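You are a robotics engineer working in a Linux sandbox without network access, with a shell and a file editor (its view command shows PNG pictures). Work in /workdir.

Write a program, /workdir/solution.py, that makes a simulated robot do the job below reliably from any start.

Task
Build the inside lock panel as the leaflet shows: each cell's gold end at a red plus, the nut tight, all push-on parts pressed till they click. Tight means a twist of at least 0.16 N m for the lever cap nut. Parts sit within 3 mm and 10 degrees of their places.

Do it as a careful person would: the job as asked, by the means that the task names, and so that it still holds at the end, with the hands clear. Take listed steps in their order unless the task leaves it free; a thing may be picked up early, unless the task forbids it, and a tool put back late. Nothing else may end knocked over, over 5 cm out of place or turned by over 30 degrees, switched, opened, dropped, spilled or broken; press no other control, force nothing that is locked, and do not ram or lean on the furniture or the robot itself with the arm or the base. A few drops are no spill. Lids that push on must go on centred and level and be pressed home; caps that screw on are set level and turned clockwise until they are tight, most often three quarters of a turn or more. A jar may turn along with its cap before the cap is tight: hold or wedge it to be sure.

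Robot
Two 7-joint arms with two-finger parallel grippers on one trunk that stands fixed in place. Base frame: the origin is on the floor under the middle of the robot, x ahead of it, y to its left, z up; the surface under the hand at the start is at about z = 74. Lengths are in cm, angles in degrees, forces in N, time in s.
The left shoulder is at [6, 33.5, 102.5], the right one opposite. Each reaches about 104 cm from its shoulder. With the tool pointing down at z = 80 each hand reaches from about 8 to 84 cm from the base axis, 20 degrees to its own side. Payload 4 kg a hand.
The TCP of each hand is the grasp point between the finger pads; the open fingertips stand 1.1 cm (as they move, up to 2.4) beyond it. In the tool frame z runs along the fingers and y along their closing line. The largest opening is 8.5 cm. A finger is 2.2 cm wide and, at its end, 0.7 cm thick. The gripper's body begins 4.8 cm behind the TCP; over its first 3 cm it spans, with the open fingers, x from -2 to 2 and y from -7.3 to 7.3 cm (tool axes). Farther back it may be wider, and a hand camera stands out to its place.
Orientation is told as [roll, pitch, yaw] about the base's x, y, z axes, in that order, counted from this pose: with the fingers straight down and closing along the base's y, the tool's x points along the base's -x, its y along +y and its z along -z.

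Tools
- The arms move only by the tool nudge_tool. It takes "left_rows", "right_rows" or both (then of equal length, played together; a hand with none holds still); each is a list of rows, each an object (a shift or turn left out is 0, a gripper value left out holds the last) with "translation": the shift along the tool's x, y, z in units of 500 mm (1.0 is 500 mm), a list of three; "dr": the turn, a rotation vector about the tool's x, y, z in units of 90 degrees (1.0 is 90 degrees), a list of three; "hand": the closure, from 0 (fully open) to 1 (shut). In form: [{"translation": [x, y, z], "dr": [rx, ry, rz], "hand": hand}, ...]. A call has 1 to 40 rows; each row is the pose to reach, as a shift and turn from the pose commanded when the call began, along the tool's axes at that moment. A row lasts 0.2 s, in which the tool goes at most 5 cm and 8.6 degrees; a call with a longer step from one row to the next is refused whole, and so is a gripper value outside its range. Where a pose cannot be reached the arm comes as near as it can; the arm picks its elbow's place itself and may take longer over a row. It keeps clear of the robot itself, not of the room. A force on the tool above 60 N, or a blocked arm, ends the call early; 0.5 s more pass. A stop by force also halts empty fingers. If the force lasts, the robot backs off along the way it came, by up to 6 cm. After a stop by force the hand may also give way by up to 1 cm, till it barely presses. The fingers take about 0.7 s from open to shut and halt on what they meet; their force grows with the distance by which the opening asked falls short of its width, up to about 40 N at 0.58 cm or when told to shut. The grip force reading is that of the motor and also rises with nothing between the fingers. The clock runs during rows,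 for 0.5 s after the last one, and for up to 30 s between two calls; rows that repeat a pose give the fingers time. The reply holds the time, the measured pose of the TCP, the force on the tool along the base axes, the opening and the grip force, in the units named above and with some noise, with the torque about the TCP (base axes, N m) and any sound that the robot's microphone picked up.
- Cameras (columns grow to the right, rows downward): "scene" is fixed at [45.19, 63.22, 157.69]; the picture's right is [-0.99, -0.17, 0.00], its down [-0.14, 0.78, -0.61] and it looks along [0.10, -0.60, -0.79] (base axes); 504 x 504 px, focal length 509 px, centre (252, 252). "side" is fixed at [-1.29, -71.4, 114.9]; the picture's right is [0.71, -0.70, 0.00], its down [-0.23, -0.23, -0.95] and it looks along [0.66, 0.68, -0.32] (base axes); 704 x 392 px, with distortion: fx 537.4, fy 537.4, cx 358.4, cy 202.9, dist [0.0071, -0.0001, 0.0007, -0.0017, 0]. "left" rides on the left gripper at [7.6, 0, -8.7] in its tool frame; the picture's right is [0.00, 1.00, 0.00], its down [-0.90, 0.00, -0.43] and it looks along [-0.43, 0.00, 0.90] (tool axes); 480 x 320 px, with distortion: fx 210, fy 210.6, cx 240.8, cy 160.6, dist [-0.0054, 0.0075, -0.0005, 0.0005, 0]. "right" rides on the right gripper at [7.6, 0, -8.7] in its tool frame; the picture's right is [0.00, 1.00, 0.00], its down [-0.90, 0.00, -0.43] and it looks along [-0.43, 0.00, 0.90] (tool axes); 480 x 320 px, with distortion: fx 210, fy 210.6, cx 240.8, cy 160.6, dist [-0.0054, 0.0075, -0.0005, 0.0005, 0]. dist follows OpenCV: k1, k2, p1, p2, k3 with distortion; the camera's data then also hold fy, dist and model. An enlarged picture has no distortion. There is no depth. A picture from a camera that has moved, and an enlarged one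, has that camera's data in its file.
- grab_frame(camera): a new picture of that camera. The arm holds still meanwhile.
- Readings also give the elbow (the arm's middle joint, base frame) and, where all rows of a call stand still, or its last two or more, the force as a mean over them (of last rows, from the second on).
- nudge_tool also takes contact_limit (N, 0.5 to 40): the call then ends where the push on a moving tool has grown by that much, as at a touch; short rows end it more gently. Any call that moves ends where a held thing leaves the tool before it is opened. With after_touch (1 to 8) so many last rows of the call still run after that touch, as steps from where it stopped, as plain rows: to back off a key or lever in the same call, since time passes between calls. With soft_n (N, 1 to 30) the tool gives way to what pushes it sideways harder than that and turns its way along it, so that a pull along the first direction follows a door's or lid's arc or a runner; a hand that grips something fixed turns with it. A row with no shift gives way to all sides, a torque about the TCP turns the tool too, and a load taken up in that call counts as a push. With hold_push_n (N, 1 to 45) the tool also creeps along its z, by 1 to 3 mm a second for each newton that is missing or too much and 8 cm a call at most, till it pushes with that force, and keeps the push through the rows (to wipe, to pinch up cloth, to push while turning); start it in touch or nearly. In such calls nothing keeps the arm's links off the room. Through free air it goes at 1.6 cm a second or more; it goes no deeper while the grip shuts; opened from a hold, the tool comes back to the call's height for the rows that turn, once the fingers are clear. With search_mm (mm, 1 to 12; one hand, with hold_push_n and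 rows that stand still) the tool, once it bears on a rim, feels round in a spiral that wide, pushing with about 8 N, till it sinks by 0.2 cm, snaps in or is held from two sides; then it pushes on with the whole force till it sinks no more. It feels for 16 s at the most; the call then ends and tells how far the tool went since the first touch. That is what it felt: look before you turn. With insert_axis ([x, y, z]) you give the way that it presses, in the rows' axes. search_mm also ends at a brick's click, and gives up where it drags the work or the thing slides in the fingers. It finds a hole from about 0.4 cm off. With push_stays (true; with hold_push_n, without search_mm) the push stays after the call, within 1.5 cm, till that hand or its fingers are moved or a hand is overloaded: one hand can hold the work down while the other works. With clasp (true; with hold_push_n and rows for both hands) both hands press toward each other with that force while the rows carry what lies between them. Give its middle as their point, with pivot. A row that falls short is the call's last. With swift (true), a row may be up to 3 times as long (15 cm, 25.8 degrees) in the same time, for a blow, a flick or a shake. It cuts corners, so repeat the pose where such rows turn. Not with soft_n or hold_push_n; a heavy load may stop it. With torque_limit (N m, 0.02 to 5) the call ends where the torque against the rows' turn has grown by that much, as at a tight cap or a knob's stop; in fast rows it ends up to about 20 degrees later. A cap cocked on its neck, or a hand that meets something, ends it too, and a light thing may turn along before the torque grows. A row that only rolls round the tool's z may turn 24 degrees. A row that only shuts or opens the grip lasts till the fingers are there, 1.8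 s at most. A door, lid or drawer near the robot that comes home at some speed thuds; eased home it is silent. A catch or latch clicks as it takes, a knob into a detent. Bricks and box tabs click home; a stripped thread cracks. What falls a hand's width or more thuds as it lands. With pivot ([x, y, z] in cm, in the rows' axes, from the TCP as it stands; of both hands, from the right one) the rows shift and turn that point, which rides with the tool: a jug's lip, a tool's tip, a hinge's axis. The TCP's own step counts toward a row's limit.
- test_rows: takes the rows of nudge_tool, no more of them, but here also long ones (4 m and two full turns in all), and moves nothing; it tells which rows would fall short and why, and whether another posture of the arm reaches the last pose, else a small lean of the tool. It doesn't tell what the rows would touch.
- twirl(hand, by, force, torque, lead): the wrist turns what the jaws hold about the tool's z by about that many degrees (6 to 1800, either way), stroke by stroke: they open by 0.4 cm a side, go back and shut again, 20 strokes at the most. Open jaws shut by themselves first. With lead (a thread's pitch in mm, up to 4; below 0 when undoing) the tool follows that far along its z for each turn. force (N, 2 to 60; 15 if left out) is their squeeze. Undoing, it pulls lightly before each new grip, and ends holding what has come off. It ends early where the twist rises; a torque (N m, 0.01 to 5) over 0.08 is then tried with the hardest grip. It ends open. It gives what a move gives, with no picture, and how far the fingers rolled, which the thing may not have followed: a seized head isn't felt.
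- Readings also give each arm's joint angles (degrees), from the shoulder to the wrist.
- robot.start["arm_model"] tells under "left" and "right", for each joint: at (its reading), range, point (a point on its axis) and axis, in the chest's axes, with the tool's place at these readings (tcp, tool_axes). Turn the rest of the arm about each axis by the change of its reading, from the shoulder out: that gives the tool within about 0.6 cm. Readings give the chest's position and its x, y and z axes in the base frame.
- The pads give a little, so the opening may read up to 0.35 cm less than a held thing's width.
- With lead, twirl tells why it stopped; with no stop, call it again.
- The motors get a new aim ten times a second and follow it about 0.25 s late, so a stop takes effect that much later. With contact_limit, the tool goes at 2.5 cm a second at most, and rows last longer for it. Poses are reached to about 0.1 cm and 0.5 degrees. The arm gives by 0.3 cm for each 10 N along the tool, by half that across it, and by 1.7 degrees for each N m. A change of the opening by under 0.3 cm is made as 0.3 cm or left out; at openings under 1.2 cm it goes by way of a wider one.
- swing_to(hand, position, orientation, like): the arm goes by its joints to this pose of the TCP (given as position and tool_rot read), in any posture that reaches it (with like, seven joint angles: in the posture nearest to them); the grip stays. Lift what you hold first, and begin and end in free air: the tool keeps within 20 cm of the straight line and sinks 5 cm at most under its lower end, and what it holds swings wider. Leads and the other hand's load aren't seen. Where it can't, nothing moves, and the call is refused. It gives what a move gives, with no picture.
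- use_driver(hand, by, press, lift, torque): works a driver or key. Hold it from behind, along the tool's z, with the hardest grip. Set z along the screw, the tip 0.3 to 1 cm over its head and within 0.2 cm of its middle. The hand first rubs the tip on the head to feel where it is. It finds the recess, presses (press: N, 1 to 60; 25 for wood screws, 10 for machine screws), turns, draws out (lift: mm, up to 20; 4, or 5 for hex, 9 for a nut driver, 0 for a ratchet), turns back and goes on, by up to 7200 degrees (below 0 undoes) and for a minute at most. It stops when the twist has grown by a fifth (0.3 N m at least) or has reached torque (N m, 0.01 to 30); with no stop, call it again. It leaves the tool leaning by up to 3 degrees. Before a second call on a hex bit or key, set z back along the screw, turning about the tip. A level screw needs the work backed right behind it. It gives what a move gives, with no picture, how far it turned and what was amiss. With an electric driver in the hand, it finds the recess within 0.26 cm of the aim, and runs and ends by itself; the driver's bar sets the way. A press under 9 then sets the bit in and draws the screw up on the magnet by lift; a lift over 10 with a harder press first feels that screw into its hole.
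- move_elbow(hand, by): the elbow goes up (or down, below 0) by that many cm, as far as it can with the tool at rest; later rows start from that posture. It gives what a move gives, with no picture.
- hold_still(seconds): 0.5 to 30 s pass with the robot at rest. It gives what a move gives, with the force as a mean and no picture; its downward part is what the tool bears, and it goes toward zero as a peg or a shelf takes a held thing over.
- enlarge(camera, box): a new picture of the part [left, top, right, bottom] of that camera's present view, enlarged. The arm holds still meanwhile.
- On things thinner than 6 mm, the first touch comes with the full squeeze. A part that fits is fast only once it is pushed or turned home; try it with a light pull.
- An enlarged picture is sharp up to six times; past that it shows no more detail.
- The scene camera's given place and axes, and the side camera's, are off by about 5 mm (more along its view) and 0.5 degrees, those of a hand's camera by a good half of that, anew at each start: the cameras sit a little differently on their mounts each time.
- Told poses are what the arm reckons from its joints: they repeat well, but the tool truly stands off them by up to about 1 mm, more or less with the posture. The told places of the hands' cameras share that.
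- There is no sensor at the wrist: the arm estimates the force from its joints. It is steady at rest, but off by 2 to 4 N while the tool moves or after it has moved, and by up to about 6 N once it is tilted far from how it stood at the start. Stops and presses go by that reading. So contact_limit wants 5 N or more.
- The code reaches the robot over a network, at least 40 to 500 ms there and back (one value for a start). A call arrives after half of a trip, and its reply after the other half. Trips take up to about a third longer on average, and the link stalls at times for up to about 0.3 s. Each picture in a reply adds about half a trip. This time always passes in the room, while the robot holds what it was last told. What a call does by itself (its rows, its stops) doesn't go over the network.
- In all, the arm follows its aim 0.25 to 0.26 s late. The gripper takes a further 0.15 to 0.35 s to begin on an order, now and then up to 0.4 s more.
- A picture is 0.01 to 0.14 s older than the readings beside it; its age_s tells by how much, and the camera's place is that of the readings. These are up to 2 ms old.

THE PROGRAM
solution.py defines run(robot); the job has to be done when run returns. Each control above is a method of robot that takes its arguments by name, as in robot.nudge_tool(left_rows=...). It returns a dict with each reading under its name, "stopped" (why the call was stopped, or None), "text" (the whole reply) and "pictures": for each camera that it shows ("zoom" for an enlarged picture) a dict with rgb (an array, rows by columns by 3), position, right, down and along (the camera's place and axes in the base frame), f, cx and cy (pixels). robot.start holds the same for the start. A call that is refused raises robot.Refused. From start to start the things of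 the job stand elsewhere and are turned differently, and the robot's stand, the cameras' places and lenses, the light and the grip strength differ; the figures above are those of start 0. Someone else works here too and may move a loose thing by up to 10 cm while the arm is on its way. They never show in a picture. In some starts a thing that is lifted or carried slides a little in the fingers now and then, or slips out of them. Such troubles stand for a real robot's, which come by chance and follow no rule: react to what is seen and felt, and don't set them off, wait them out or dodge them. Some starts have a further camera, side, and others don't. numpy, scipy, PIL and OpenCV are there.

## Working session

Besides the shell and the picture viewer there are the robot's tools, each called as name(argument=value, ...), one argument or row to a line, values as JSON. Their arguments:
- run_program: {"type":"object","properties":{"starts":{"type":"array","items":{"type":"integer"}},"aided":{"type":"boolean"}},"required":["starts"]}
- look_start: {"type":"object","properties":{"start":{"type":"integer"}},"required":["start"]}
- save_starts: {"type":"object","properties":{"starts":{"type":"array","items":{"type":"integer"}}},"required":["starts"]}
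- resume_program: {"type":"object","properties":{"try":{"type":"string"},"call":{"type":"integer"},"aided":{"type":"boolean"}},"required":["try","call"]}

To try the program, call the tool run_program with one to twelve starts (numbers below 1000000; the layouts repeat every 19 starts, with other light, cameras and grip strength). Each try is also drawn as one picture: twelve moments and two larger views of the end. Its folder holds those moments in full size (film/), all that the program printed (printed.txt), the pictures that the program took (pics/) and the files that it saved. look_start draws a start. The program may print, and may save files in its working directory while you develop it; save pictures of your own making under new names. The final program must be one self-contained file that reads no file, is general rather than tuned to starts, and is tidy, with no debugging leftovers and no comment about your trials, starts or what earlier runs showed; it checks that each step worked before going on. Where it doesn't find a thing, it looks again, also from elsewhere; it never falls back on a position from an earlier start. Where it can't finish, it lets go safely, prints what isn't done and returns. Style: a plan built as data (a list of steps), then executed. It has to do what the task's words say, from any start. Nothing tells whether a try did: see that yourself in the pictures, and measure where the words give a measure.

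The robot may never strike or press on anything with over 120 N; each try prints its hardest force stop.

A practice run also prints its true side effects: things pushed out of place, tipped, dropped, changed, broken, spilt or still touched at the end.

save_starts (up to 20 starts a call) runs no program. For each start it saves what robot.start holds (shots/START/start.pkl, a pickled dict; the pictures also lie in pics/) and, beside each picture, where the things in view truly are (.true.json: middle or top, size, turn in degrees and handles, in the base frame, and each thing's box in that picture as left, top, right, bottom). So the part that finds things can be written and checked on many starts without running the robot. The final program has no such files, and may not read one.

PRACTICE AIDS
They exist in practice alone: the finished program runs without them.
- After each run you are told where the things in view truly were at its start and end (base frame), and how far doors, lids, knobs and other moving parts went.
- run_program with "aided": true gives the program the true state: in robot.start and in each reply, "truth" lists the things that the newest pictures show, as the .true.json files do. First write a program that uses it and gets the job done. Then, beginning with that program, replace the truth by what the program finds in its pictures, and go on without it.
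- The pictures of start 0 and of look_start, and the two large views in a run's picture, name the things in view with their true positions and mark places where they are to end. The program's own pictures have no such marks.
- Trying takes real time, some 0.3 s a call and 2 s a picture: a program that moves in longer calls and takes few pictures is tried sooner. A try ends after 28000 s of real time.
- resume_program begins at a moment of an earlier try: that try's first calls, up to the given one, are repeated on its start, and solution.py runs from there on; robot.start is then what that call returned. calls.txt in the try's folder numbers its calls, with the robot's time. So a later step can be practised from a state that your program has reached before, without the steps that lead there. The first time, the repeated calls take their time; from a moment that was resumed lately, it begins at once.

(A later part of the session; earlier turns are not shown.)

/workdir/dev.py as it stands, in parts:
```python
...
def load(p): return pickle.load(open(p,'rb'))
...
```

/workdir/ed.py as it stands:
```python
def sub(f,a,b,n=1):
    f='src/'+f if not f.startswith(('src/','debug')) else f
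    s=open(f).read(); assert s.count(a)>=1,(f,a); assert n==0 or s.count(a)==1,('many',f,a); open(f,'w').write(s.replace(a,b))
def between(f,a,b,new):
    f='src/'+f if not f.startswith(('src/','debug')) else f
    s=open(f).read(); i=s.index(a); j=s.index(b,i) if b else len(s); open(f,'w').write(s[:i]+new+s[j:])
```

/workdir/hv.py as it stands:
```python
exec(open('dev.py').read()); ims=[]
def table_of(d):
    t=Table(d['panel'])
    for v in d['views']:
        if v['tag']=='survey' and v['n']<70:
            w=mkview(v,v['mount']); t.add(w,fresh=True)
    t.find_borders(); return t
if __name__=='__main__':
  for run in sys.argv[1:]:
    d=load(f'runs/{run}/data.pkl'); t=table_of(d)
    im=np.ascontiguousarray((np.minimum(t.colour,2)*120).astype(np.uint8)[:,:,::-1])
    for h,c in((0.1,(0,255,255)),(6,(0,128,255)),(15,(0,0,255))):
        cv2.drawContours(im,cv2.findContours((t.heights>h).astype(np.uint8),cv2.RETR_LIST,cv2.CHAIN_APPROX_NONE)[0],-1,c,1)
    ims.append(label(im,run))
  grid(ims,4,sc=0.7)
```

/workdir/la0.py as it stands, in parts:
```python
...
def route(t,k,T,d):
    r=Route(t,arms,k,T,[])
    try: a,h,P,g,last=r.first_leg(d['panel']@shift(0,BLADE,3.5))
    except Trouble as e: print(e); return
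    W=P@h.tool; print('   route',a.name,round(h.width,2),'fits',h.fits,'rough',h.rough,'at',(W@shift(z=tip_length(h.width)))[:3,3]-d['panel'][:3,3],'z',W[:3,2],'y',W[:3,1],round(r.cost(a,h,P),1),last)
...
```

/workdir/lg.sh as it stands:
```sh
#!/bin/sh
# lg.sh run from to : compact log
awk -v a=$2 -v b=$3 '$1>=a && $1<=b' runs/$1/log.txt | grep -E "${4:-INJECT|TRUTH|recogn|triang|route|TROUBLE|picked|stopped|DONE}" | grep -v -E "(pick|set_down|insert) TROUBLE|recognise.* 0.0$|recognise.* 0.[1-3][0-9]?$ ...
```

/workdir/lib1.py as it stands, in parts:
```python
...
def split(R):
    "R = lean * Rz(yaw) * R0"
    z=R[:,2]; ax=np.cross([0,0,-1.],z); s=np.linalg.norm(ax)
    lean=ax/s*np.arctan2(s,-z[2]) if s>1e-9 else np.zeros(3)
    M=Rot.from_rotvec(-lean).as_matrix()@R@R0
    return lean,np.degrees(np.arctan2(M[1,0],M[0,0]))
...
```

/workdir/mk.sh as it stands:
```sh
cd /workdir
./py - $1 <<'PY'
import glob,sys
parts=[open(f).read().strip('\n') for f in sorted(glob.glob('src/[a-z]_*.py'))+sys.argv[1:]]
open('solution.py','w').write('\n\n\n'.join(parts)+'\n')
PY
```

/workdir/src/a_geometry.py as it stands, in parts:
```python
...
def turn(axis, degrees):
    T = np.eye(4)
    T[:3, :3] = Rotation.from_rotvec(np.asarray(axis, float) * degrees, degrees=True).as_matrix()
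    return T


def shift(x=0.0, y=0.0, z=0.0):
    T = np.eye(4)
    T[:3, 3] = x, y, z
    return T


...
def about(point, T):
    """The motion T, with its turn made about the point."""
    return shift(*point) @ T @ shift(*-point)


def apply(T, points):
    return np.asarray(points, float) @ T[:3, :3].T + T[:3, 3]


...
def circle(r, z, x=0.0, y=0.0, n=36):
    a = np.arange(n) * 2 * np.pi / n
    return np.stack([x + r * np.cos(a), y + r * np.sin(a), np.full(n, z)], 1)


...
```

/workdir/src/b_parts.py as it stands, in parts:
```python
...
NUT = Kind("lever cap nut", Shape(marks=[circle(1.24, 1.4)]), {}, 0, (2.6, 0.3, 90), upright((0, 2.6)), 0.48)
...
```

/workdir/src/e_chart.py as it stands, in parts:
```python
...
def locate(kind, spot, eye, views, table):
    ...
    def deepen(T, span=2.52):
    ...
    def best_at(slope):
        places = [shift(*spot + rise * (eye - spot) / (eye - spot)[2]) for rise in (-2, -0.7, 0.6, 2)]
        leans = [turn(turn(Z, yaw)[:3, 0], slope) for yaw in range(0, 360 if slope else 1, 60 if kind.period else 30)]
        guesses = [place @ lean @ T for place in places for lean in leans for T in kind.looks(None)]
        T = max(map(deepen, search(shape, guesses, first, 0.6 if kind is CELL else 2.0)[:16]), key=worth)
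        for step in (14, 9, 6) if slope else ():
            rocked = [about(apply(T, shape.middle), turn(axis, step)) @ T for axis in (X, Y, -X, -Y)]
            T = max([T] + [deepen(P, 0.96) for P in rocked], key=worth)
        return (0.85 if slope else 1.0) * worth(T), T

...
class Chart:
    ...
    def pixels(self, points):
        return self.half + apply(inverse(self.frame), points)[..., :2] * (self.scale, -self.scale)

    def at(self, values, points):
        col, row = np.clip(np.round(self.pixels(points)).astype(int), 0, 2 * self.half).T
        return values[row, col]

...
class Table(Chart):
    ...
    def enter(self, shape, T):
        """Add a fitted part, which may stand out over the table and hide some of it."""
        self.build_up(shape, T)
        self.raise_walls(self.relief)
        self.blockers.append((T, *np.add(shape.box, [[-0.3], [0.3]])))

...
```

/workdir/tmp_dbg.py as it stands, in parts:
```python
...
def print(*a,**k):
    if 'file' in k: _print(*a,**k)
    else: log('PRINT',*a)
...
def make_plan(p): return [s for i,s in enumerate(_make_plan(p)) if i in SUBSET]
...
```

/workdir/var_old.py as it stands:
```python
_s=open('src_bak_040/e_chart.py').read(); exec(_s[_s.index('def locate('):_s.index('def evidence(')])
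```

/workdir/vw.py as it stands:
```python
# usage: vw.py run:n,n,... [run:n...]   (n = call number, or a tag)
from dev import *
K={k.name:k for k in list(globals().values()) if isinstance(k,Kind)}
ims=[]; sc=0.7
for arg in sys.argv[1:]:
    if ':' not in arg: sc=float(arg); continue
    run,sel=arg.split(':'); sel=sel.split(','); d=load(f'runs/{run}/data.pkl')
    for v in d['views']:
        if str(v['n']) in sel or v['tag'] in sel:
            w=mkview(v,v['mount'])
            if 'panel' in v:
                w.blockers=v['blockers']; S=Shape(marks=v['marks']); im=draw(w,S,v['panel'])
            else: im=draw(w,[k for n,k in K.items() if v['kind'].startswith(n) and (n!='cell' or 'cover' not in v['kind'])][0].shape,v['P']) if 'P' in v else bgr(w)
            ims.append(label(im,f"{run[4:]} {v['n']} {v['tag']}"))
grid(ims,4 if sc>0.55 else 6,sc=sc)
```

```bash
cd /workdir && ./py - <<'E'
from ed import *
sub('e_chart.py','''        for step in (14, 9, 6) if slope else ():
            rocked = [about(apply(T, shape.middle), turn(axis, step)) @ T for axis in (X, Y, -X, -Y)]
            T = max([T] + [deepen(P, 0.96) for P in rocked], key=worth)
''','''        if slope and kind.tipped is None and shape.size > 2.8:  # The slope of a small thing shows too faintly.
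            for step in (14, 9, 6):
                rocked = [about(apply(T, shape.middle), turn(axis, step)) @ T for axis in (X, Y, -X, -Y)]
                T = max([T] + [deepen(P, 0.96) for P in rocked], key=worth)
''')
E
./lg.sh 040_start3 195 480 'TRUTH|locate|route|confirm |PRINT|picked|stopped|inspect' | grep -v TROUBLE| head -20;  ./lg.sh 040_start3 985 1020 'TRUTH|locate|route|confirm |PRINT|picked|stopped|inspect' | grep -v TROUBLE| head -20; ./lg.sh 040_start3 1755 1790 'TRUTH|locate|route|confirm |PRINT|picked|stopped|inspect' | grep -v TROUBLE| head -20;  ./lg.sh 040_start6 3000 3700 'TRUTH|locate|route|confirm |PRINT|picked|stopped|inspect' | grep -v TROUBLE| head -50
```

```text
 199.9 PRINT Trouble: injected drop.
 206.0 TRUTH [-4.57 -7.28 3.71] tilt 28
 318.8 locate cell bay cover #164 [-4.51 -7.38 3.74] zaxis [-0.45 -0.03 0.89] 0.71
 318.8 route left w 5.8 tilt 4 cost 0.59 to [-10.5 52. -0.02] last False
 347.0 confirm #169 [-0.01 0.01 0.] 0.75
 353.3 confirm #174 [-0.02 -0. 0.] 0.54
 355.9 picked w 5.81
 357.5 #176 nudge l {} tip [-1.69 -6.62 8.08] F [1.1, -0.6, -0.3] w 4.62 ['stopped in row 4 (left hand): the h
 357.5 PRINT Trouble: the cell bay cover has slipped from the fingers.
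 374.9 TRUTH [-4.57 -7.58 3.71] tilt 29
 993.7 route left w 4.7 tilt 35 cost 0.74 to [11.37 19.98 2.34] last True
 1008.8 confirm #509 [0.03 -0.18 0.] 0.94
 1015.0 confirm #514 [-0.01 -0.04 0.] 0.9
 1017.3 picked w 4.45
 1018.8 PRINT Trouble: the large trim ring has slipped from the fingers.
 1759.2 route right w 3.0 tilt 55 cost 4.4 to [-0.32 -25.9 1.51] last True
 1778.5 confirm #886 [0.03 0.1 0.] 0.75
 1784.5 confirm #891 [-0. 0. 0.] 0.78
 1786.3 picked w 2.92
 1788.0 #893 nudge r {} tip [-9.19 11.76 3.04] F [2.4, 0.0, -0.6] w 0.0 ['stopped in row 4 (right hand): the h
 1788.0 PRINT Trouble: the small trim ring has slipped from the fingers.
 3002.9 PRINT Trouble: injected drop.
 3016.4 TRUTH [-4.56 -2.73 3.08] tilt 21
 3157.4 locate paddle lever #1511 [-4.48 -2.79 3.09] zaxis [-0.34 0.02 0.94] 0.79
 3157.4 locate paddle lever upside down #1511 [-4.27 -3.55 4.17] zaxis [ 0.12 -0.03 -0.99] 0.43
 3157.4 locate paddle lever on its left side #1511 [-4.93 -6.62 2.99] zaxis [1. -0.01 -0.] 0.4
 3157.4 locate paddle lever on its right side #1511 [-2.56 -2.99 3.66] zaxis [-0.01 -1. 0.08] 0.4
 3157.4 route left w 3.2 tilt 20 cost 7.88 to [0. 1.2 4.3] last True
 3185.8 confirm #1516 [-0.04 -0.07 0.] 0.86
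 3191.3 #1520 nudge l {'contact_limit': 7} tip [-2.03 -5.71 4.17] F [-1.7, 0.5, -0.4] w 4.28 ['stopped in row 
 3191.3 confirm #1521 [0.04 -0.06 0.] 0.7
 3191.3 PRINT Trouble: the fingers did not get round the paddle lever.
 3343.1 locate paddle lever #1589 [-4.52 -2.86 2.92] zaxis [-0.34 0.02 0.94] 0.72
 3343.1 locate paddle lever upside down #1589 [-4.17 -3.64 3.56] zaxis [-0.02 -0.08 -1.] 0.42
 3343.1 locate paddle lever on its left side #1589 [-3.53 -5.38 2.71] zaxis [-1. 0.02 0.] 0.38
 3343.1 locate paddle lever on its right side #1589 [-2.56 -2.94 3.49] zaxis [-0.03 -0.99 0.1] 0.4
 3343.1 route right w 3.2 tilt 20 cost 9.78 to [0. 1.2 4.3] last True
 3388.3 confirm #1595 [0.02 -0.02 0.] 0.79
 3393.7 #1599 nudge r {'contact_limit': 7} tip [-1.88 -5.56 4.32] F [-0.5, -0.7, 2.0] w 4.28 ['stopped in row 
 3393.7 confirm #1600 [0.01 0.02 0.] 0.75
 3393.7 PRINT Trouble: the fingers did not get round the paddle lever.
 3420.1 locate paddle lever #1609 [-4.46 -2.98 3.36] zaxis [-0.36 0.14 0.92] 0.54
 3420.1 locate paddle lever upside down #1609 [-2.41 -2.5 2.15] zaxis [0.01 0.03 -1.] 0.41
 3420.1 locate paddle lever on its left side #1609 [-3.49 -5.44 2.89] zaxis [-1. 0.01 0.01] 0.38
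 3420.1 locate paddle lever on its right side #1609 [-4.95 -5.1 2.74] zaxis [ 1. -0.01 -0.01] 0.38
 3420.1 route right w 3.2 tilt 23 cost 2.84 to [0. 1.2 4.3] last True
 3459.6 confirm #1615 [-0.46 0.24 0.] 0.65
 3465.2 confirm #1620 [-0.45 0.46 0.] 0.54
 3465.2 PRINT Trouble: the fingers did not get round the paddle lever.
 3486.9 locate paddle lever #1630 [-3.81 -3.63 3.37] zaxis [-0.32 0.18 0.93] 0.48
 3486.9 locate paddle lever upside down #1630 [-4.3 -3.72 3.18] zaxis [-0.02 -0.03 -1.] 0.36
 3486.9 locate paddle lever on its left side #1630 [-5.01 -6.91 2.59] zaxis [1. -0.04 -0.] 0.42
 3486.9 locate paddle lever on its right side #1630 [-2.56 -3.02 3.46] zaxis [-0.01 -0.99 0.1] 0.46
 3486.9 route right w 3.2 tilt 5 cost 0.73 to [-13.65 14.9 0.01] last False
 3534.3 confirm #1636 [-0.66 0.2 0.] 0.53
 3538.9 confirm #1640 [0.32 -0.3 0.] 0.45
 3541.0 picked w 3.33
 3542.3 inspect #1643 [0.23 0.1 0.04] free [-0.05 0.33 -1.81] ag 0.55 y 0.14
 3550.9 inspect #1647 [-0.02 -0.07 0.03] free [-0.31 0.34 -2.23] ag 0.55 y 0.09
 3559.9 route left w 3.2 tilt 0 cost 0.11 to [0. 1.2 4.3] last True
 3576.5 confirm #1657 [0. 0.96 0.] 0.92
 3582.1 confirm #1662 [-0. -0.03 0.] 0.67
 3583.8 picked w 3.19
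 3585.2 inspect #1665 [0.01 -0.03 -0.03] free [ 0.03 -0.07 -1.74] ag 0.65 y -0.05
 3592.4 inspect #1668 [0.16 -0.09 -0.01] free [ 0.19 -0.06 0.32] ag 0.66 y -0.14
```

```bash
cd /workdir && (cat debug.py exp3.py; echo "SUBSET=range(14); DROPS=2") > tmp_dbg.py; sh mk.sh tmp_dbg.py; ./py -c "import solution"
```

```text
(no output)
```

run_program(
  starts=[1,4,8,15],
  aided=true,
)

```text
start 1: the program ran to its end; ended at 4651 s after 2426 calls; force stops 0; side effects: none; picture: runs/041_start1/film.png
truly, at the start (base frame, cm): large trim ring middle [48.0, 29.3, 74.4], turned -72.0 degrees; medium trim ring middle [50.0, 39.0, 74.4], turned 8.0 degrees; small trim ring middle [68.7, -5.2, 74.4], turned -87.0 degrees; paddle lever middle [63.6, 20.1, 75.2], turned 87.0 degrees; battery cell middle [41.4, -17.8, 74.7], turned 154.0 degrees; battery cell middle [59.0, -33.1, 74.7], turned 11.0 degrees; battery cell middle [41.0, -40.8, 75.1], turned 87.0 degrees; battery cell middle [54.1, -42.5, 74.7], turned 39.0 degrees; lever cap nut middle [81.7, 26.4, 74.7], turned -125.0 degrees; turn piece middle [43.6, 13.9, 75.0], turned -121.0 degrees; privacy button middle [49.4, -18.6, 74.8], turned -46.0 degrees; lamp lens middle [68.9, -14.4, 74.6], turned 104.0 degrees; radio module middle [71.5, 2.5, 74.5], turned -69.0 degrees; cell bay cover middle [70.0, -27.5, 74.6], turned -118.0 degrees; inside panel shell middle [59.0, -5.0, 78.1], turned -90.0 degrees; cell rest middle [46.1, -37.4, 74.5], turned -91.0 degrees
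truly, at the end (base frame, cm): large trim ring middle [59.1, -3.7, 77.9], turned 120.0 degrees; medium trim ring middle [59.0, 1.9, 77.9], turned -70.0 degrees; small trim ring middle [59.0, 6.7, 77.9], turned -144.0 degrees; paddle lever middle [52.5, -5.7, 77.7], turned -124.0 degrees; battery cell middle [59.2, -17.7, 76.6], turned -90.0 degrees; battery cell middle [59.2, -19.5, 76.6], turned 90.0 degrees; battery cell middle [59.2, -14.1, 76.6], turned -90.0 degrees; battery cell middle [59.2, -15.9, 76.6], turned 90.0 degrees; lever cap nut middle [20.3, 11.4, 5.9], turned 163.0 degrees; turn piece middle [59.0, 1.9, 79.4], turned 90.0 degrees; privacy button middle [59.0, 6.7, 79.1], turned 75.0 degrees; lamp lens middle [59.0, 10.2, 78.2], turned -53.0 degrees; radio module middle [59.1, -10.7, 76.7], turned 91.0 degrees; cell bay cover middle [59.1, -14.5, 77.9], turned -90.0 degrees; cell rest middle [46.1, -37.4, 74.5], turned -91.0 degrees

start 4: the program ran to its end; ended at 3506 s after 1937 calls; force stops 0; side effects: lamp lens on the floor; picture: runs/041_start4/film.png
truly, at the start (base frame, cm): large trim ring middle [45.0, 35.0, 74.4], turned 54.0 degrees; medium trim ring middle [40.4, 16.1, 74.4], turned -17.0 degrees; small trim ring middle [37.8, 2.6, 74.4], turned -58.0 degrees; paddle lever middle [59.2, 28.3, 75.2], turned 1.0 degrees; battery cell middle [41.7, -17.4, 74.7], turned -55.0 degrees; battery cell middle [48.3, -31.7, 75.0], turned -87.0 degrees; battery cell middle [33.8, -40.2, 74.7], turned -178.0 degrees; battery cell middle [46.5, -44.3, 75.3], turned -107.0 degrees; lever cap nut middle [55.6, 18.2, 74.7], turned 68.0 degrees; turn piece middle [63.3, -0.4, 75.0], turned -14.0 degrees; privacy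 button middle [40.4, 9.7, 74.8], turned 78.0 degrees; lamp lens middle [44.6, -0.9, 74.6], turned 56.0 degrees; radio module middle [65.3, -28.1, 74.5], turned 118.0 degrees; cell bay cover middle [70.7, -40.6, 74.6], turned 121.0 degrees; inside panel shell middle [54.0, -5.0, 78.1], turned -90.0 degrees; cell rest middle [45.0, -40.9, 74.5], turned -78.0 degrees
truly, at the end (base frame, cm): large trim ring middle [54.1, -3.7, 77.9], turned -175.0 degrees; medium trim ring middle [54.1, 1.9, 77.9], turned -51.0 degrees; small trim ring middle [54.2, 6.7, 77.9], turned 139.0 degrees; paddle lever middle [49.7, -3.6, 79.5], turned -91.0 degrees; battery cell middle [54.1, -17.8, 76.6], turned -90.0 degrees; battery cell middle [54.1, -14.1, 76.6], turned -90.0 degrees; battery cell middle [54.1, -19.6, 76.6], turned 90.0 degrees; battery cell middle [54.1, -16.0, 76.6], turned 90.0 degrees; lever cap nut middle [54.1, -3.7, 81.4], turned 30.0 degrees; turn piece middle [54.1, 1.9, 79.4], turned 90.0 degrees; privacy button middle [54.1, 6.7, 79.1], turned 168.0 degrees; lamp lens middle [23.5, -70.4, 0.7], turned -126.0 degrees; radio module middle [54.0, -10.7, 76.7], turned -90.0 degrees; cell bay cover middle [54.0, -14.5, 77.9], turned 90.0 degrees; cell rest middle [45.0, -40.9, 74.5], turned -78.0 degrees

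start 8: the program ran to its end; ended at 4744 s after 2298 calls; force stops 0; side effects: none; picture: runs/041_start8/film.png
truly, at the start (base frame, cm): large trim ring middle [49.0, 45.9, 74.4], turned 173.0 degrees; medium trim ring middle [39.0, 33.6, 74.4], turned 172.0 degrees; small trim ring middle [33.3, 9.9, 74.4], turned 62.0 degrees; paddle lever middle [65.7, 39.0, 75.2], turned 175.0 degrees; battery cell middle [57.2, -18.1, 74.7], turned 158.0 degrees; battery cell middle [41.2, -22.1, 75.0], turned -52.0 degrees; battery cell middle [48.1, -21.3, 74.7], turned 23.0 degrees; battery cell middle [39.3, -40.5, 74.7], turned -62.0 degrees; lever cap nut middle [58.2, 25.3, 74.7], turned 106.0 degrees; turn piece middle [36.1, 4.1, 75.0], turned -104.0 degrees; privacy button middle [41.9, 20.6, 74.8], turned 34.0 degrees; lamp lens middle [34.0, 31.2, 74.6], turned 118.0 degrees; radio module middle [35.6, 16.4, 74.5], turned -10.0 degrees; cell bay cover middle [57.7, -30.1, 74.6], turned -80.0 degrees; inside panel shell middle [49.0, 5.0, 78.1], turned -90.0 degrees; cell rest middle [35.8, -24.2, 74.5], turned -89.0 degrees
truly, at the end (base frame, cm): large trim ring middle [49.1, 6.3, 77.9], turned -52.0 degrees; medium trim ring middle [49.2, 11.9, 77.9], turned 114.0 degrees; small trim ring middle [49.1, 16.7, 77.9], turned 99.0 degrees; paddle lever middle [44.7, 6.3, 79.4], turned -90.0 degrees; battery cell middle [49.2, -6.0, 76.6], turned -90.0 degrees; battery cell middle [49.2, -4.0, 76.6], turned 90.0 degrees; battery cell middle [49.2, -9.6, 76.6], turned 90.0 degrees; battery cell middle [49.2, -7.7, 76.6], turned -90.0 degrees; lever cap nut middle [64.7, 13.9, 75.4], turned 129.0 degrees; turn piece middle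 [49.1, 11.9, 79.4], turned -91.0 degrees; privacy button middle [49.1, 16.7, 79.1], turned -169.0 degrees; lamp lens middle [49.1, 20.2, 78.2], turned 54.0 degrees; radio module middle [49.1, -0.7, 76.7], turned 89.0 degrees; cell bay cover middle [49.1, -4.5, 77.9], turned -90.0 degrees; cell rest middle [35.8, -24.2, 74.5], turned -89.0 degrees

start 15: the program ran to its end; ended at 4634 s after 2176 calls; force stops 0; side effects: none; picture: runs/041_start15/film.png
truly, at the start (base frame, cm): large trim ring middle [37.3, 3.5, 74.4], turned -137.0 degrees; medium trim ring middle [42.1, 27.2, 74.4], turned -147.0 degrees; small trim ring middle [57.9, 19.7, 74.4], turned -9.0 degrees; paddle lever middle [49.3, 38.9, 75.2], turned 145.0 degrees; battery cell middle [44.3, -24.2, 74.7], turned 72.0 degrees; battery cell middle [37.2, -29.2, 74.7], turned -178.0 degrees; battery cell middle [50.5, -43.7, 75.1], turned -83.0 degrees; battery cell middle [50.8, -51.9, 74.7], turned 95.0 degrees; lever cap nut middle [43.9, 13.4, 74.7], turned 159.0 degrees; turn piece middle [66.1, 33.0, 75.0], turned -134.0 degrees; privacy button middle [48.7, 21.8, 74.8], turned -91.0 degrees; lamp lens middle [43.8, -4.0, 74.6], turned -115.0 degrees; radio module middle [66.3, -8.8, 74.5], turned -99.0 degrees; cell bay cover middle [62.4, -31.8, 74.6], turned 103.0 degrees; inside panel shell middle [54.0, -5.0, 78.1], turned -90.0 degrees; cell rest middle [45.0, -41.1, 74.5], turned -79.0 degrees
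truly, at the end (base frame, cm): large trim ring middle [53.8, -3.7, 77.9], turned 116.0 degrees; medium trim ring middle [53.9, 1.9, 77.9], turned -146.0 degrees; small trim ring middle [53.9, 6.7, 77.9], turned 12.0 degrees; paddle lever middle [49.5, -3.8, 79.4], turned -89.0 degrees; battery cell middle [54.0, -16.0, 76.6], turned 90.0 degrees; battery cell middle [54.0, -19.5, 76.6], turned 90.0 degrees; battery cell middle [54.0, -14.1, 76.6], turned -90.0 degrees; battery cell middle [54.0, -17.7, 76.6], turned -90.0 degrees; lever cap nut middle [46.3, -5.9, 74.7], turned 79.0 degrees; turn piece middle [53.9, 1.9, 79.4], turned -90.0 degrees; privacy button middle [53.9, 6.7, 79.1], turned -126.0 degrees; lamp lens middle [53.9, 10.2, 78.2], turned 75.0 degrees; radio module middle [53.9, -10.7, 76.7], turned 89.0 degrees; cell bay cover middle [53.9, -14.5, 77.9], turned 90.0 degrees; cell rest middle [45.0, -41.1, 74.5], turned -79.0 degrees
```

```bash
cd /workdir; ./py inj.py 041 | sed 's/x x x x x x x x/x8/g'
```

```text
== 041_start1
  cell 519.9 N- x (-14.2 -2.3 0.8) t116 !where N- x p p !stopped N- x p p DONE
  cell cover 1141.7 (5.6 -16.2 3.0) t19 x x x 8 N+ p DONE
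  large ring 1397.1 (0.6 9.3 5.0) t8 x x x 8 N+ p DONE
  small ring 1767.2 (1.3 9.9 4.3) t18 x8 N+ p again
  small ring 1929.5 (-6.1 -1.8 1.1) t25 x x x 8 N+ p p DONE
  lamp 2177.8 (2.8 10.1 4.2) t0 x8 N+ p again
  lamp 2336.3 (1.2 13.5 4.2) t180 x x x 8 N+ p x p x p DONE
  privacy 2702.9 (-10.0 3.7 0.8) t180 x p x p p x p DONE
  turn 3031.5 (-16.1 15.7 0.9) t122 x p !stopped x p x p p DONE
  paddle 3341.7 (-5.4 0.5 4.0) t78 x x x 8 N+ !found x x x 8 N+ GAVE
  lever nut 3879.8 (-9.3 5.3 0.8) t0 x !round x !round N+ !round N+ !round !round x p again
  lever nut 4155.4 (-38.7 16.4 -68.0) t90 x x x 8 N+ !where x x x 8 N+ !found N+ x x x 8 GAVE
== 041_start15
  radio 204.6 (-8.8 16.5 1.3) t49 x8 N- p again
  cell cover 1222.8 (2.7 -13.6 4.2) t0 x x x 8 N+ p DONE
  medium ring 1663.5 (-6.0 25.2 1.5) t145 x8 N- p again
  privacy 2500.4 (12.1 -16.9 0.9) t180 x p x p x p DONE
  lever nut 3276.5 (-9.1 4.0 0.8) t180 x !on x p x !where x p again
  lever nut 3483.6 (-7.7 -0.9 0.8) t180 x x x 8 N+ !where x x x 8 N+ !round N+ !where N+ !hand x x x 8 N+ !hand x x x 8 N+ !hand x x x 8 N+ !where x x x 8 N+ !hand GAVE
== 041_start4
  radio 226.9 (-6.5 -10.2 1.0) t83 x x !where x x !where N+ p p p DONE
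  cell 827.0 N+ p !elsewhere. (2.8 -33.3 0.7) t22 x p p DONE
  cell cover 1113.9 (14.1 -26.1 0.6) t0 x p p !its !stopped x p DONE
  large ring 1368.0 (3.1 9.1 3.9) t0 x8 N+ p again
  large ring 1509.8 (1.7 3.5 4.4) t12 x x x 8 N+ p DONE
    1722.9 PRINT Trouble: the medium trim ring is not where it was seen.
  medium ring 1758.4 (-0.6 8.7 4.4) t16 x x x 8 N+ p DONE
  lamp 2092.8 (-30.5 -65.5 -73.3) t90 x x x 8 N- !found x x x 8 N- GAVE
  privacy 2344.8 (-8.0 10.3 0.8) t180 x p x p x p again
  lever nut 3140.7 (15.9 1.5 1.3) t90 x p !elsewhere. x p again
== 041_start8
  radio 247.1 (-11.7 21.9 0.6) t90 x p p p !stopped x p !shifted x x p p x p p DONE
    1195.6 PRINT Trouble: the right hand was stopped on its way: stopped (right hand): the held thing left the tool; the commanded pose is now the measure
    1249.2 PRINT Trouble: the cell has slipped from the fingers.
  cell cover 1439.0 (5.4 -20.8 2.7) t19 x x x 8 N+ !round x x x 8 N+ !where N+ !where N+ p DONE
  large ring 2023.2 (2.7 9.3 4.0) t0 x8 N+ p again
  large ring 2191.0 (5.5 6.7 2.0) t44 x x x 8 N+ p p DONE
  medium ring 2504.0 (-1.7 14.0 4.3) t8 x8 N+ p again
  medium ring 2676.1 (-0.5 9.9 4.7) t23 x x x 8 N+ p DONE
  small ring 2972.5 (-2.3 11.1 4.4) t16 x x x 8 N+ p DONE
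  privacy 3510.2 (-3.4 11.7 4.4) t0 x x x 8 N+ p DONE
    4118.6 PRINT Trouble: the paddle lever has slipped from the fingers.
  paddle 4167.3 (7.8 12.2 1.7) t174 x !hand x !hand N+ p again
  paddle 4280.6 (9.7 -3.9 1.3) t0 x p !stopped x p p DONE
  lever nut 4474.2 (15.7 9.0 1.5) t132 x x x 7 !hand x !hand N- !hand N- !hand !hand !hand x !hand x !hand N- !hand N- !hand !hand GAVE
83 drops 5 given up
```

```bash
cd /workdir && ./lg.sh 041_start15 3270 4000 'TRUTH|locate|route|confirm |PRINT|picked|stopped|recog|newcomer' | grep -v TROUBLE| head -90
```

```text
 3270.3 picked w 2.52
 3280.2 PRINT Trouble: injected drop.
 3287.0 TRUTH [-9.07 4. 0.79] tilt 180
 3290.7 rec nut #1619 [-9.13 4.02 -0.] 0.88
 3290.7 rec nut on its side #1619 [-8.47 3.86 1.31] 0.67
 3290.7 rec nut upside down #1619 [-9.13 4.06 1.4] 0.55
 3293.5 route right w 2.4705628512675304 tilt 10 cost 3.66 to None last False
 3304.7 confirm #1625 [-0.03 0.17 0.] 0.65
 3311.8 confirm #1630 [-0.05 0.07 0.] 0.68
 3314.2 PRINT Trouble: the fingers did not close on the nut.
 3332.8 rec nut #1639 [-9.08 4.03 -0.] 0.93
 3332.8 rec nut on its side #1639 [-9.42 2.51 1.31] 0.48
 3332.8 rec nut upside down #1639 [-9.11 4.06 1.4] 0.65
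 3335.5 route right w 2.62 tilt 55 cost 11.98 to [-13.63 -6.7 1.32] last True
 3359.9 confirm #1646 [-0.03 -0.05 0.] 0.79
 3367.0 confirm #1651 [-0.02 0.03 0.] 0.72
 3369.5 picked w 2.52
 3409.8 rec nut on its side #1670 [-13.6 -6.63 1.32] 0.89
 3409.8 rec nut upside down #1670 [-13.63 -5.79 1.41] 0.49
 3412.6 route right w 2.62 tilt 35 cost 2.83 to [13.35 4.71 0.57] last True
 3427.7 confirm #1676 [-0.02 0.1 0.] 0.7
 3435.1 confirm #1681 [-0. 0.26 0.] 0.5
 3435.1 PRINT Trouble: the nut on its side is not where it was seen.
 3445.8 rec nut #1687 [-13.65 -5.91 0.01] 0.45
 3445.8 rec nut on its side #1687 [-13.61 -6.65 1.32] 0.91
 3445.8 rec nut upside down #1687 [-13.57 -5.91 1.41] 0.48
 3448.7 route left w 2.62 tilt 35 cost 1.98 to [13.95 -3.13 0.57] last True
 3466.8 confirm #1693 [-0.03 0.12 0.] 0.69
 3474.1 confirm #1698 [0. 0.14 0.] 0.65
 3476.5 picked w 2.52
 3487.5 PRINT Trouble: injected drop.
 3508.2 TRUTH [-7.67 -0.9 0.79] tilt 180
 3520.7 rec nut #1717 [-7.67 -0.89 0.] 0.76
 3530.1 rec nut #1723 [-7.69 -0.87 0.] 0.4
 3530.1 rec nut on its side #1723 [-7.65 -1.96 1.31] 0.5
 3530.1 rec nut upside down #1723 [-7.71 -0.9 1.4] 0.48
 3634.9 newcomer #1774 [-5.84 -1.02 3.5]
 3639.9 locate nut #1776 [-6.4 -1.11 5.9] zaxis [-0.18 -0.46 0.87] 0.39
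 3639.9 locate nut on its side #1776 [-6.05 -0.91 5.83] zaxis [ 0.01 -0.97 0.26] 0.41
 3639.9 locate nut upside down #1776 [-7.93 -0.92 -0.04] zaxis [-0.11 -0.02 -0.99] 0.0
 3639.9 route right w 2.637310641651993 tilt 0 cost 0.2 to None last False
 3674.0 confirm #1782 [0.8 0.12 0.] 0.35
 3674.0 PRINT Trouble: the nut on its side is not where it was seen.
 3804.0 newcomer #1847 [-5.86 -1.01 3.5]
 3808.8 locate nut #1849 [-6.47 -1.06 5.83] zaxis [-0.1 -0.53 0.84] 0.38
 3808.8 locate nut on its side #1849 [-4.16 -1.22 5.31] zaxis [-0.99 -0.01 0.16] 0.45
 3808.8 locate nut upside down #1849 [-7.96 -0.93 -0.15] zaxis [-0.09 -0.04 -1.] 0.0
 3808.8 route right w 2.0097594647231887 tilt 0 cost 0.07 to None last False
 3836.3 confirm #1855 [-0.11 -0.6 0.] 0.4
 3843.4 confirm #1860 [-0.77 -0.1 0.] 0.42
 3843.4 PRINT Trouble: the fingers did not get round the nut on its side.
 3863.7 newcomer #1867 [-5.84 -1. 3.5]
 3868.7 locate nut #1869 [-6.43 -1.09 5.84] zaxis [-0.2 -0.48 0.85] 0.44
 3868.7 locate nut on its side #1869 [-6.26 -0.89 5.84] zaxis [ 0.02 -0.97 0.25] 0.43
 3868.7 locate nut upside down #1869 [-7.91 -0.91 0.01] zaxis [-0.09 -0.03 -1.] 0.0
 3868.7 route left w 2.6512683895647484 tilt 0 cost 0.26 to None last False
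 3887.7 confirm #1874 [-0.43 -0. 0.] 0.39
 3887.7 PRINT Trouble: the nut on its side is not where it was seen.
 3924.3 newcomer #1882 [-5.85 -1.01 3.5]
 3929.2 locate nut #1884 [-6.45 -1.1 5.7] zaxis [-0.18 -0.45 0.87] 0.42
 3929.2 locate nut on its side #1884 [-7.77 -1.07 0.74] zaxis [0.41 0.79 0.46] 0.44
 3929.2 locate nut upside down #1884 [-7.93 -0.91 -0.08] zaxis [-0.12 -0.01 -0.99] 0.0
 3929.2 PRINT Trouble: no hand can take the nut on its side where it lies.
 3955.9 locate nut #1889 [-7.98 -1.41 -1.06] zaxis [0. -0.06 1.] 0.0
 3955.9 locate nut on its side #1889 [-10.4 0.02 1.69] zaxis [ 0.01 1. -0.07] 0.37
 3955.9 locate nut upside down #1889 [-7.98 -1.45 -1.66] zaxis [-0.02 0.41 -0.91] 0.0
```

```bash
cd /workdir && ./lg.sh 041_start8 4470 4640 'TRUTH|locate|route|confirm |PRINT|picked|stopped|recog|triang|newcomer' | grep -v TROUBLE| head -40;  ./lg.sh 041_start1 3340 3560 'TRUTH|locate|route|confirm |PRINT|picked|stopped|recog|triang|newcomer' | grep -v TROUBLE| head -30
```

```text
 4477.5 PRINT Trouble: injected drop.
 4483.2 TRUTH [15.68 8.98 1.47] tilt 132
 4486.7 rec nut on its side #2189 [16.09 10.36 1.31] 0.54
 4499.5 rec nut on its side #2195 [22.57 22. 1.31] 0.44
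 4522.2 rec nut upside down #2205 [29.62 23.23 1.41] 0.08
 4600.1 rec nut #2246 [15.74 8.27 0.] 0.46
 4600.1 rec nut on its side #2246 [18.39 8.42 1.31] 0.71
 4602.4 tri [18.34 7.74 1.31] 0.57
 4602.4 PRINT Trouble: no hand can take the nut on its side where it lies.
 4605.9 rec nut #2250 [15.74 8.28 0.] 0.5
 4605.9 rec nut on its side #2250 [16.35 5.68 1.31] 0.76
 4608.4 tri [15.86 8.84 0.] 0.39
 4608.4 tri [16.33 5.84 1.31] 0.68
 4608.4 PRINT Trouble: no hand can take the nut on its side where it lies.
 4612.7 newcomer #2254 None
 4617.2 locate nut #2256 [15.83 9.06 0.02] zaxis [-0.01 0.07 1.] 0.47
 4617.2 locate nut on its side #2256 [17.06 6.43 1.43] zaxis [1. 0.05 -0.] 0.62
 4617.2 locate nut upside down #2256 [15.81 8.93 1.94] zaxis [-0.41 0.27 -0.87] 0.39
 4617.2 PRINT Trouble: no hand can take the nut on its side where it lies.
 4630.2 newcomer #2260 None
 4634.6 locate nut #2262 [15.62 8.99 1.79] zaxis [0.48 0.03 0.87] 0.45
 4634.6 locate nut on its side #2262 [16.08 8.91 1.28] zaxis [-0.93 0.03 0.37] 0.62
 4634.6 locate nut upside down #2262 [15.54 8.93 1.24] zaxis [ 0.54 0.01 -0.84] 0.46
 4634.6 PRINT Trouble: no hand can take the nut on its side where it lies.
 3345.0 PRINT Trouble: injected drop.
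 3350.8 TRUTH [-5.39 0.53 3.95] tilt 78
 3358.4 rec paddle lever #1880 [-4.26 -1.31 -0.] 0.63
 3358.4 rec paddle lever on its left side #1880 [-3.22 -1.05 1.58] 0.55
 3358.4 rec paddle lever on its right side #1880 [-1.4 -1.87 1.58] 0.54
 3362.3 tri [-4.21 -0.9 -0.] 0.37
 3371.9 rec paddle lever #1886 [-4.35 -0.16 -0.] 0.52
 3371.9 rec paddle lever upside down #1886 [-4.7 -0.13 2.4] 0.43
 3371.9 rec paddle lever on its left side #1886 [-3.22 -0.2 1.58] 0.49
 3371.9 rec paddle lever on its right side #1886 [-2.31 -1.84 1.58] 0.5
 3388.3 rec paddle lever #1891 [-10.48 -24.68 -0.] 0.48
 3398.2 rec paddle lever #1895 [-10.69 -39.88 -0.] 0.43
 3446.6 rec paddle lever on its left side #1924 [-12.55 2.46 1.58] 0.43
 3446.6 rec paddle lever on its right side #1924 [-4.22 -0.88 1.58] 0.42
 3474.0 rec paddle lever #1933 [-10.68 -39.71 -0.] 0.43
 3493.9 newcomer #1941 [-4.74 0.25 3.5]
 3497.6 locate paddle lever #1943 [-3.65 1.54 4.48] zaxis [-0.12 0.29 0.95] 0.32
 3497.6 locate paddle lever upside down #1943 [-4.18 0.17 4.43] zaxis [0.02 -0. -1.] 0.0
 3497.6 locate paddle lever on its left side #1943 [-4.77 0.56 2.02] zaxis [ 0.43 0.9 -0.04] 0.0
 3497.6 locate paddle lever on its right side #1943 [-3.62 0.01 4.74] zaxis [ 0.46 0.89 -0.02] 0.34
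 3541.8 locate paddle lever #1948 [-5.85 0.46 3.02] zaxis [-0.3 0.45 0.84] 0.32
 3541.8 locate paddle lever upside down #1948 [-5.78 1.58 -0.9] zaxis [ 0.07 0.06 -1. ] 0.0
 3541.8 locate paddle lever on its left side #1948 [-5.2 0.79 1.58] zaxis [0.37 0.93 0.05] 0.0
 3541.8 locate paddle lever on its right side #1948 [-6.44 0.74 3.89] zaxis [ 0.43 0.9 -0.01] 0.32
 3541.8 PRINT Trouble: the paddle lever was not found.
```

```bash
cd /workdir && ./py vw.py 041_start15:1619,1625,1630,1717,1719,1723,1776,1778 041_start8:2187,2189,2246,2250,2256,2262 041_start1:1880,1943 0.75
```

```text
(no output)
```

View /workdir/view/m.png

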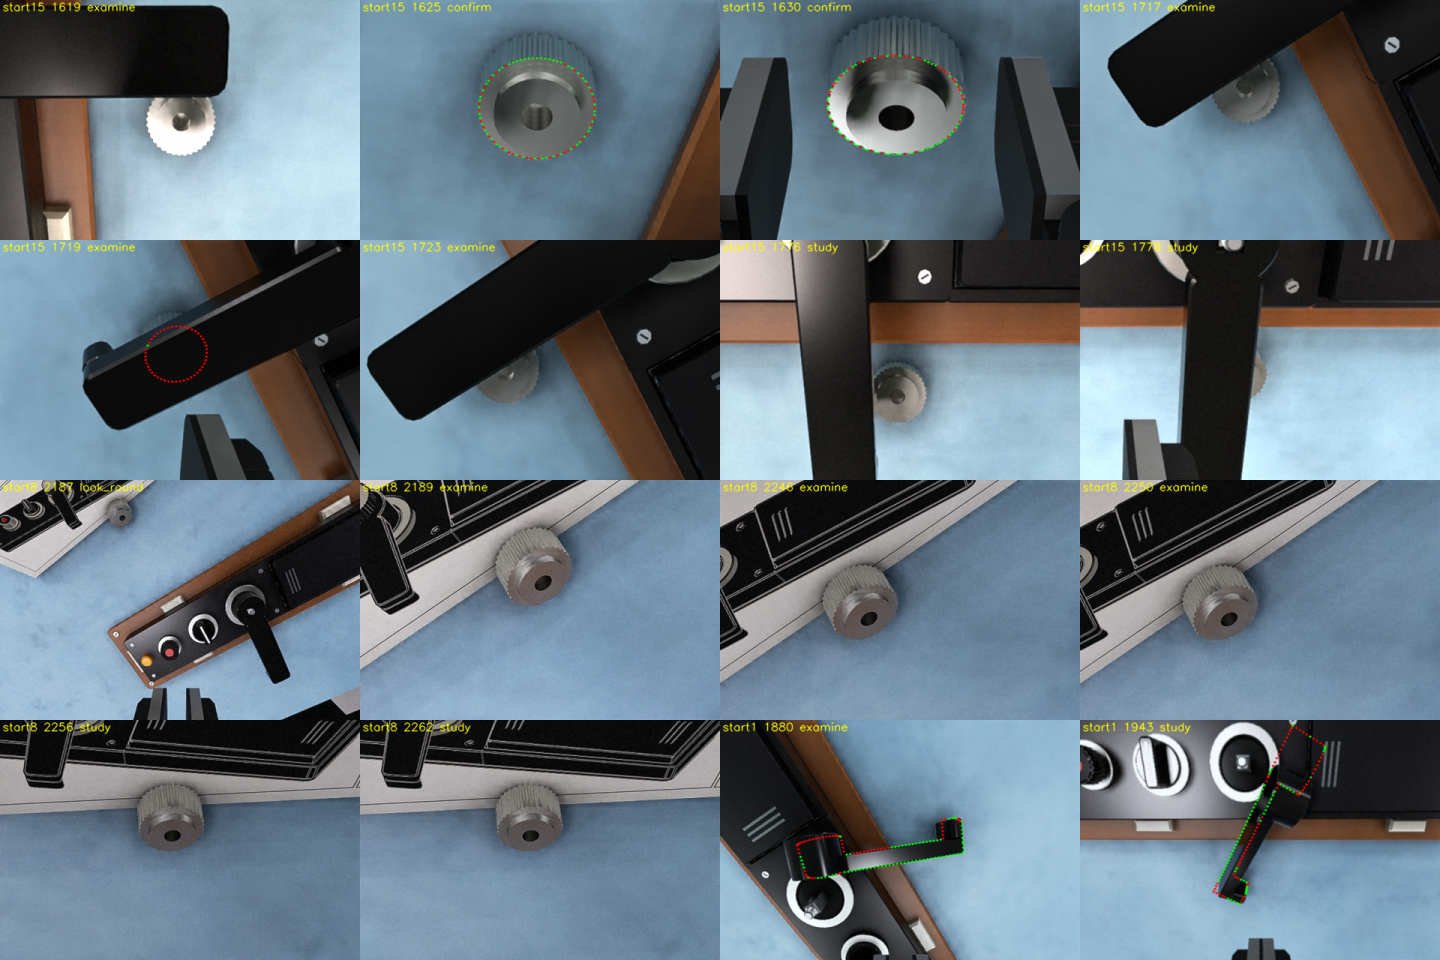

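```bash
cd /workdir && cat > la4.py <<'E'
exec(open('la0.py').read().split("for run,ns,part")[0])
def bench(run,upto):
    d=load(f'runs/{run}/data.pkl'); t=table_of(d)
    for s in make_plan(d['polarity'])[:upto]: t.enter(s.kind.shape,d['panel']@s.seat)
    return d,t,{v['n']:v for v in d['views']}
if __name__=='__main__':
    d,t,V=bench('041_start15',13); k=NUT.fallen[1]
    for x,y in((-7.67,-0.9),(-9.07,4.0),(-8,3.2),(-11.5,1.2),(-7,-1.5)):
        print(x,y); route(t,k,d['panel']@shift(x,y)@k.rests[0][0],d)
    d,t,V=bench('041_start8',13); print(d['panel'][:3,3]); print([round(float(t.at(t.heights,apply(d['panel'],(x,9,0)))),1) for x in np.arange(13,20,.5)])
    for k,a in((NUT.fallen[1],48),(NUT.fallen[0],-42)):
        T=turn(Y,-a)@k.rests[0][0] if k is NUT.fallen[1] else turn(Y,-132)
        T=shift(*d['panel'][:3,3]+(15.68,8.98,1.47)-apply(T,k.shape.middle))@T; print(k.name,T[:3,2]); route(t,k,T,d)
    im=np.ascontiguousarray((np.minimum(t.colour,2)*120).astype(np.uint8)[:,:,::-1])
    for h,c in((0.1,(0,255,255)),(6,(0,128,255)),(15,(0,0,255))): cv2.drawContours(im,cv2.findContours((t.heights>h).astype(np.uint8),cv2.RETR_LIST,cv2.CHAIN_APPROX_NONE)[0],-1,c,1)
    cv2.circle(im,tuple(np.round(t.pixels(apply(d['panel'],(15.68,8.98,0)))).astype(int)),10,(0,255,0)); cv2.imwrite('view/m.png',im[250:750])
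E
./py la4.py
```

```text
-7.67 -0.9
   route left 2.62 fits False rough True at [-7.67 -1.6   0.61] z [ 0.    0.34 -0.94] y [-1.  0. -0.] 17.0 False
-9.07 4.0
   route right 2.62 fits False rough True at [-9.42  4.6   0.62] z [ 0.17 -0.3  -0.94] y [ 0.87  0.5  -0.  ] 1.7 False
-8 3.2
no hand can take the lever cap nut upside down where it lies
-11.5 1.2
   route right 2.62 fits False rough False at [-11.19   1.09   0.83] z [ 0.54 -0.2  -0.82] y [0.34 0.94 0.  ] 1.3 True
-7 -1.5
no hand can take the lever cap nut upside down where it lies
[49.02  4.92 73.93]
[0.0, 0.0, 0.0, 0.0, 0.0, 0.8, 2.2, 3.8, 5.2, 6.8, 8.2, 9.8, 11.2, 12.8]
lever cap nut upside down [ 0.74  0.   -0.67]
no hand can take the lever cap nut upside down where it lies
lever cap nut on its side [-0.74  0.   -0.67]
   route right 2.62 fits False rough True at [14.87  8.98  0.87] z [ 0.34  0.   -0.94] y [0. 1. 0.] 11.5 False
```

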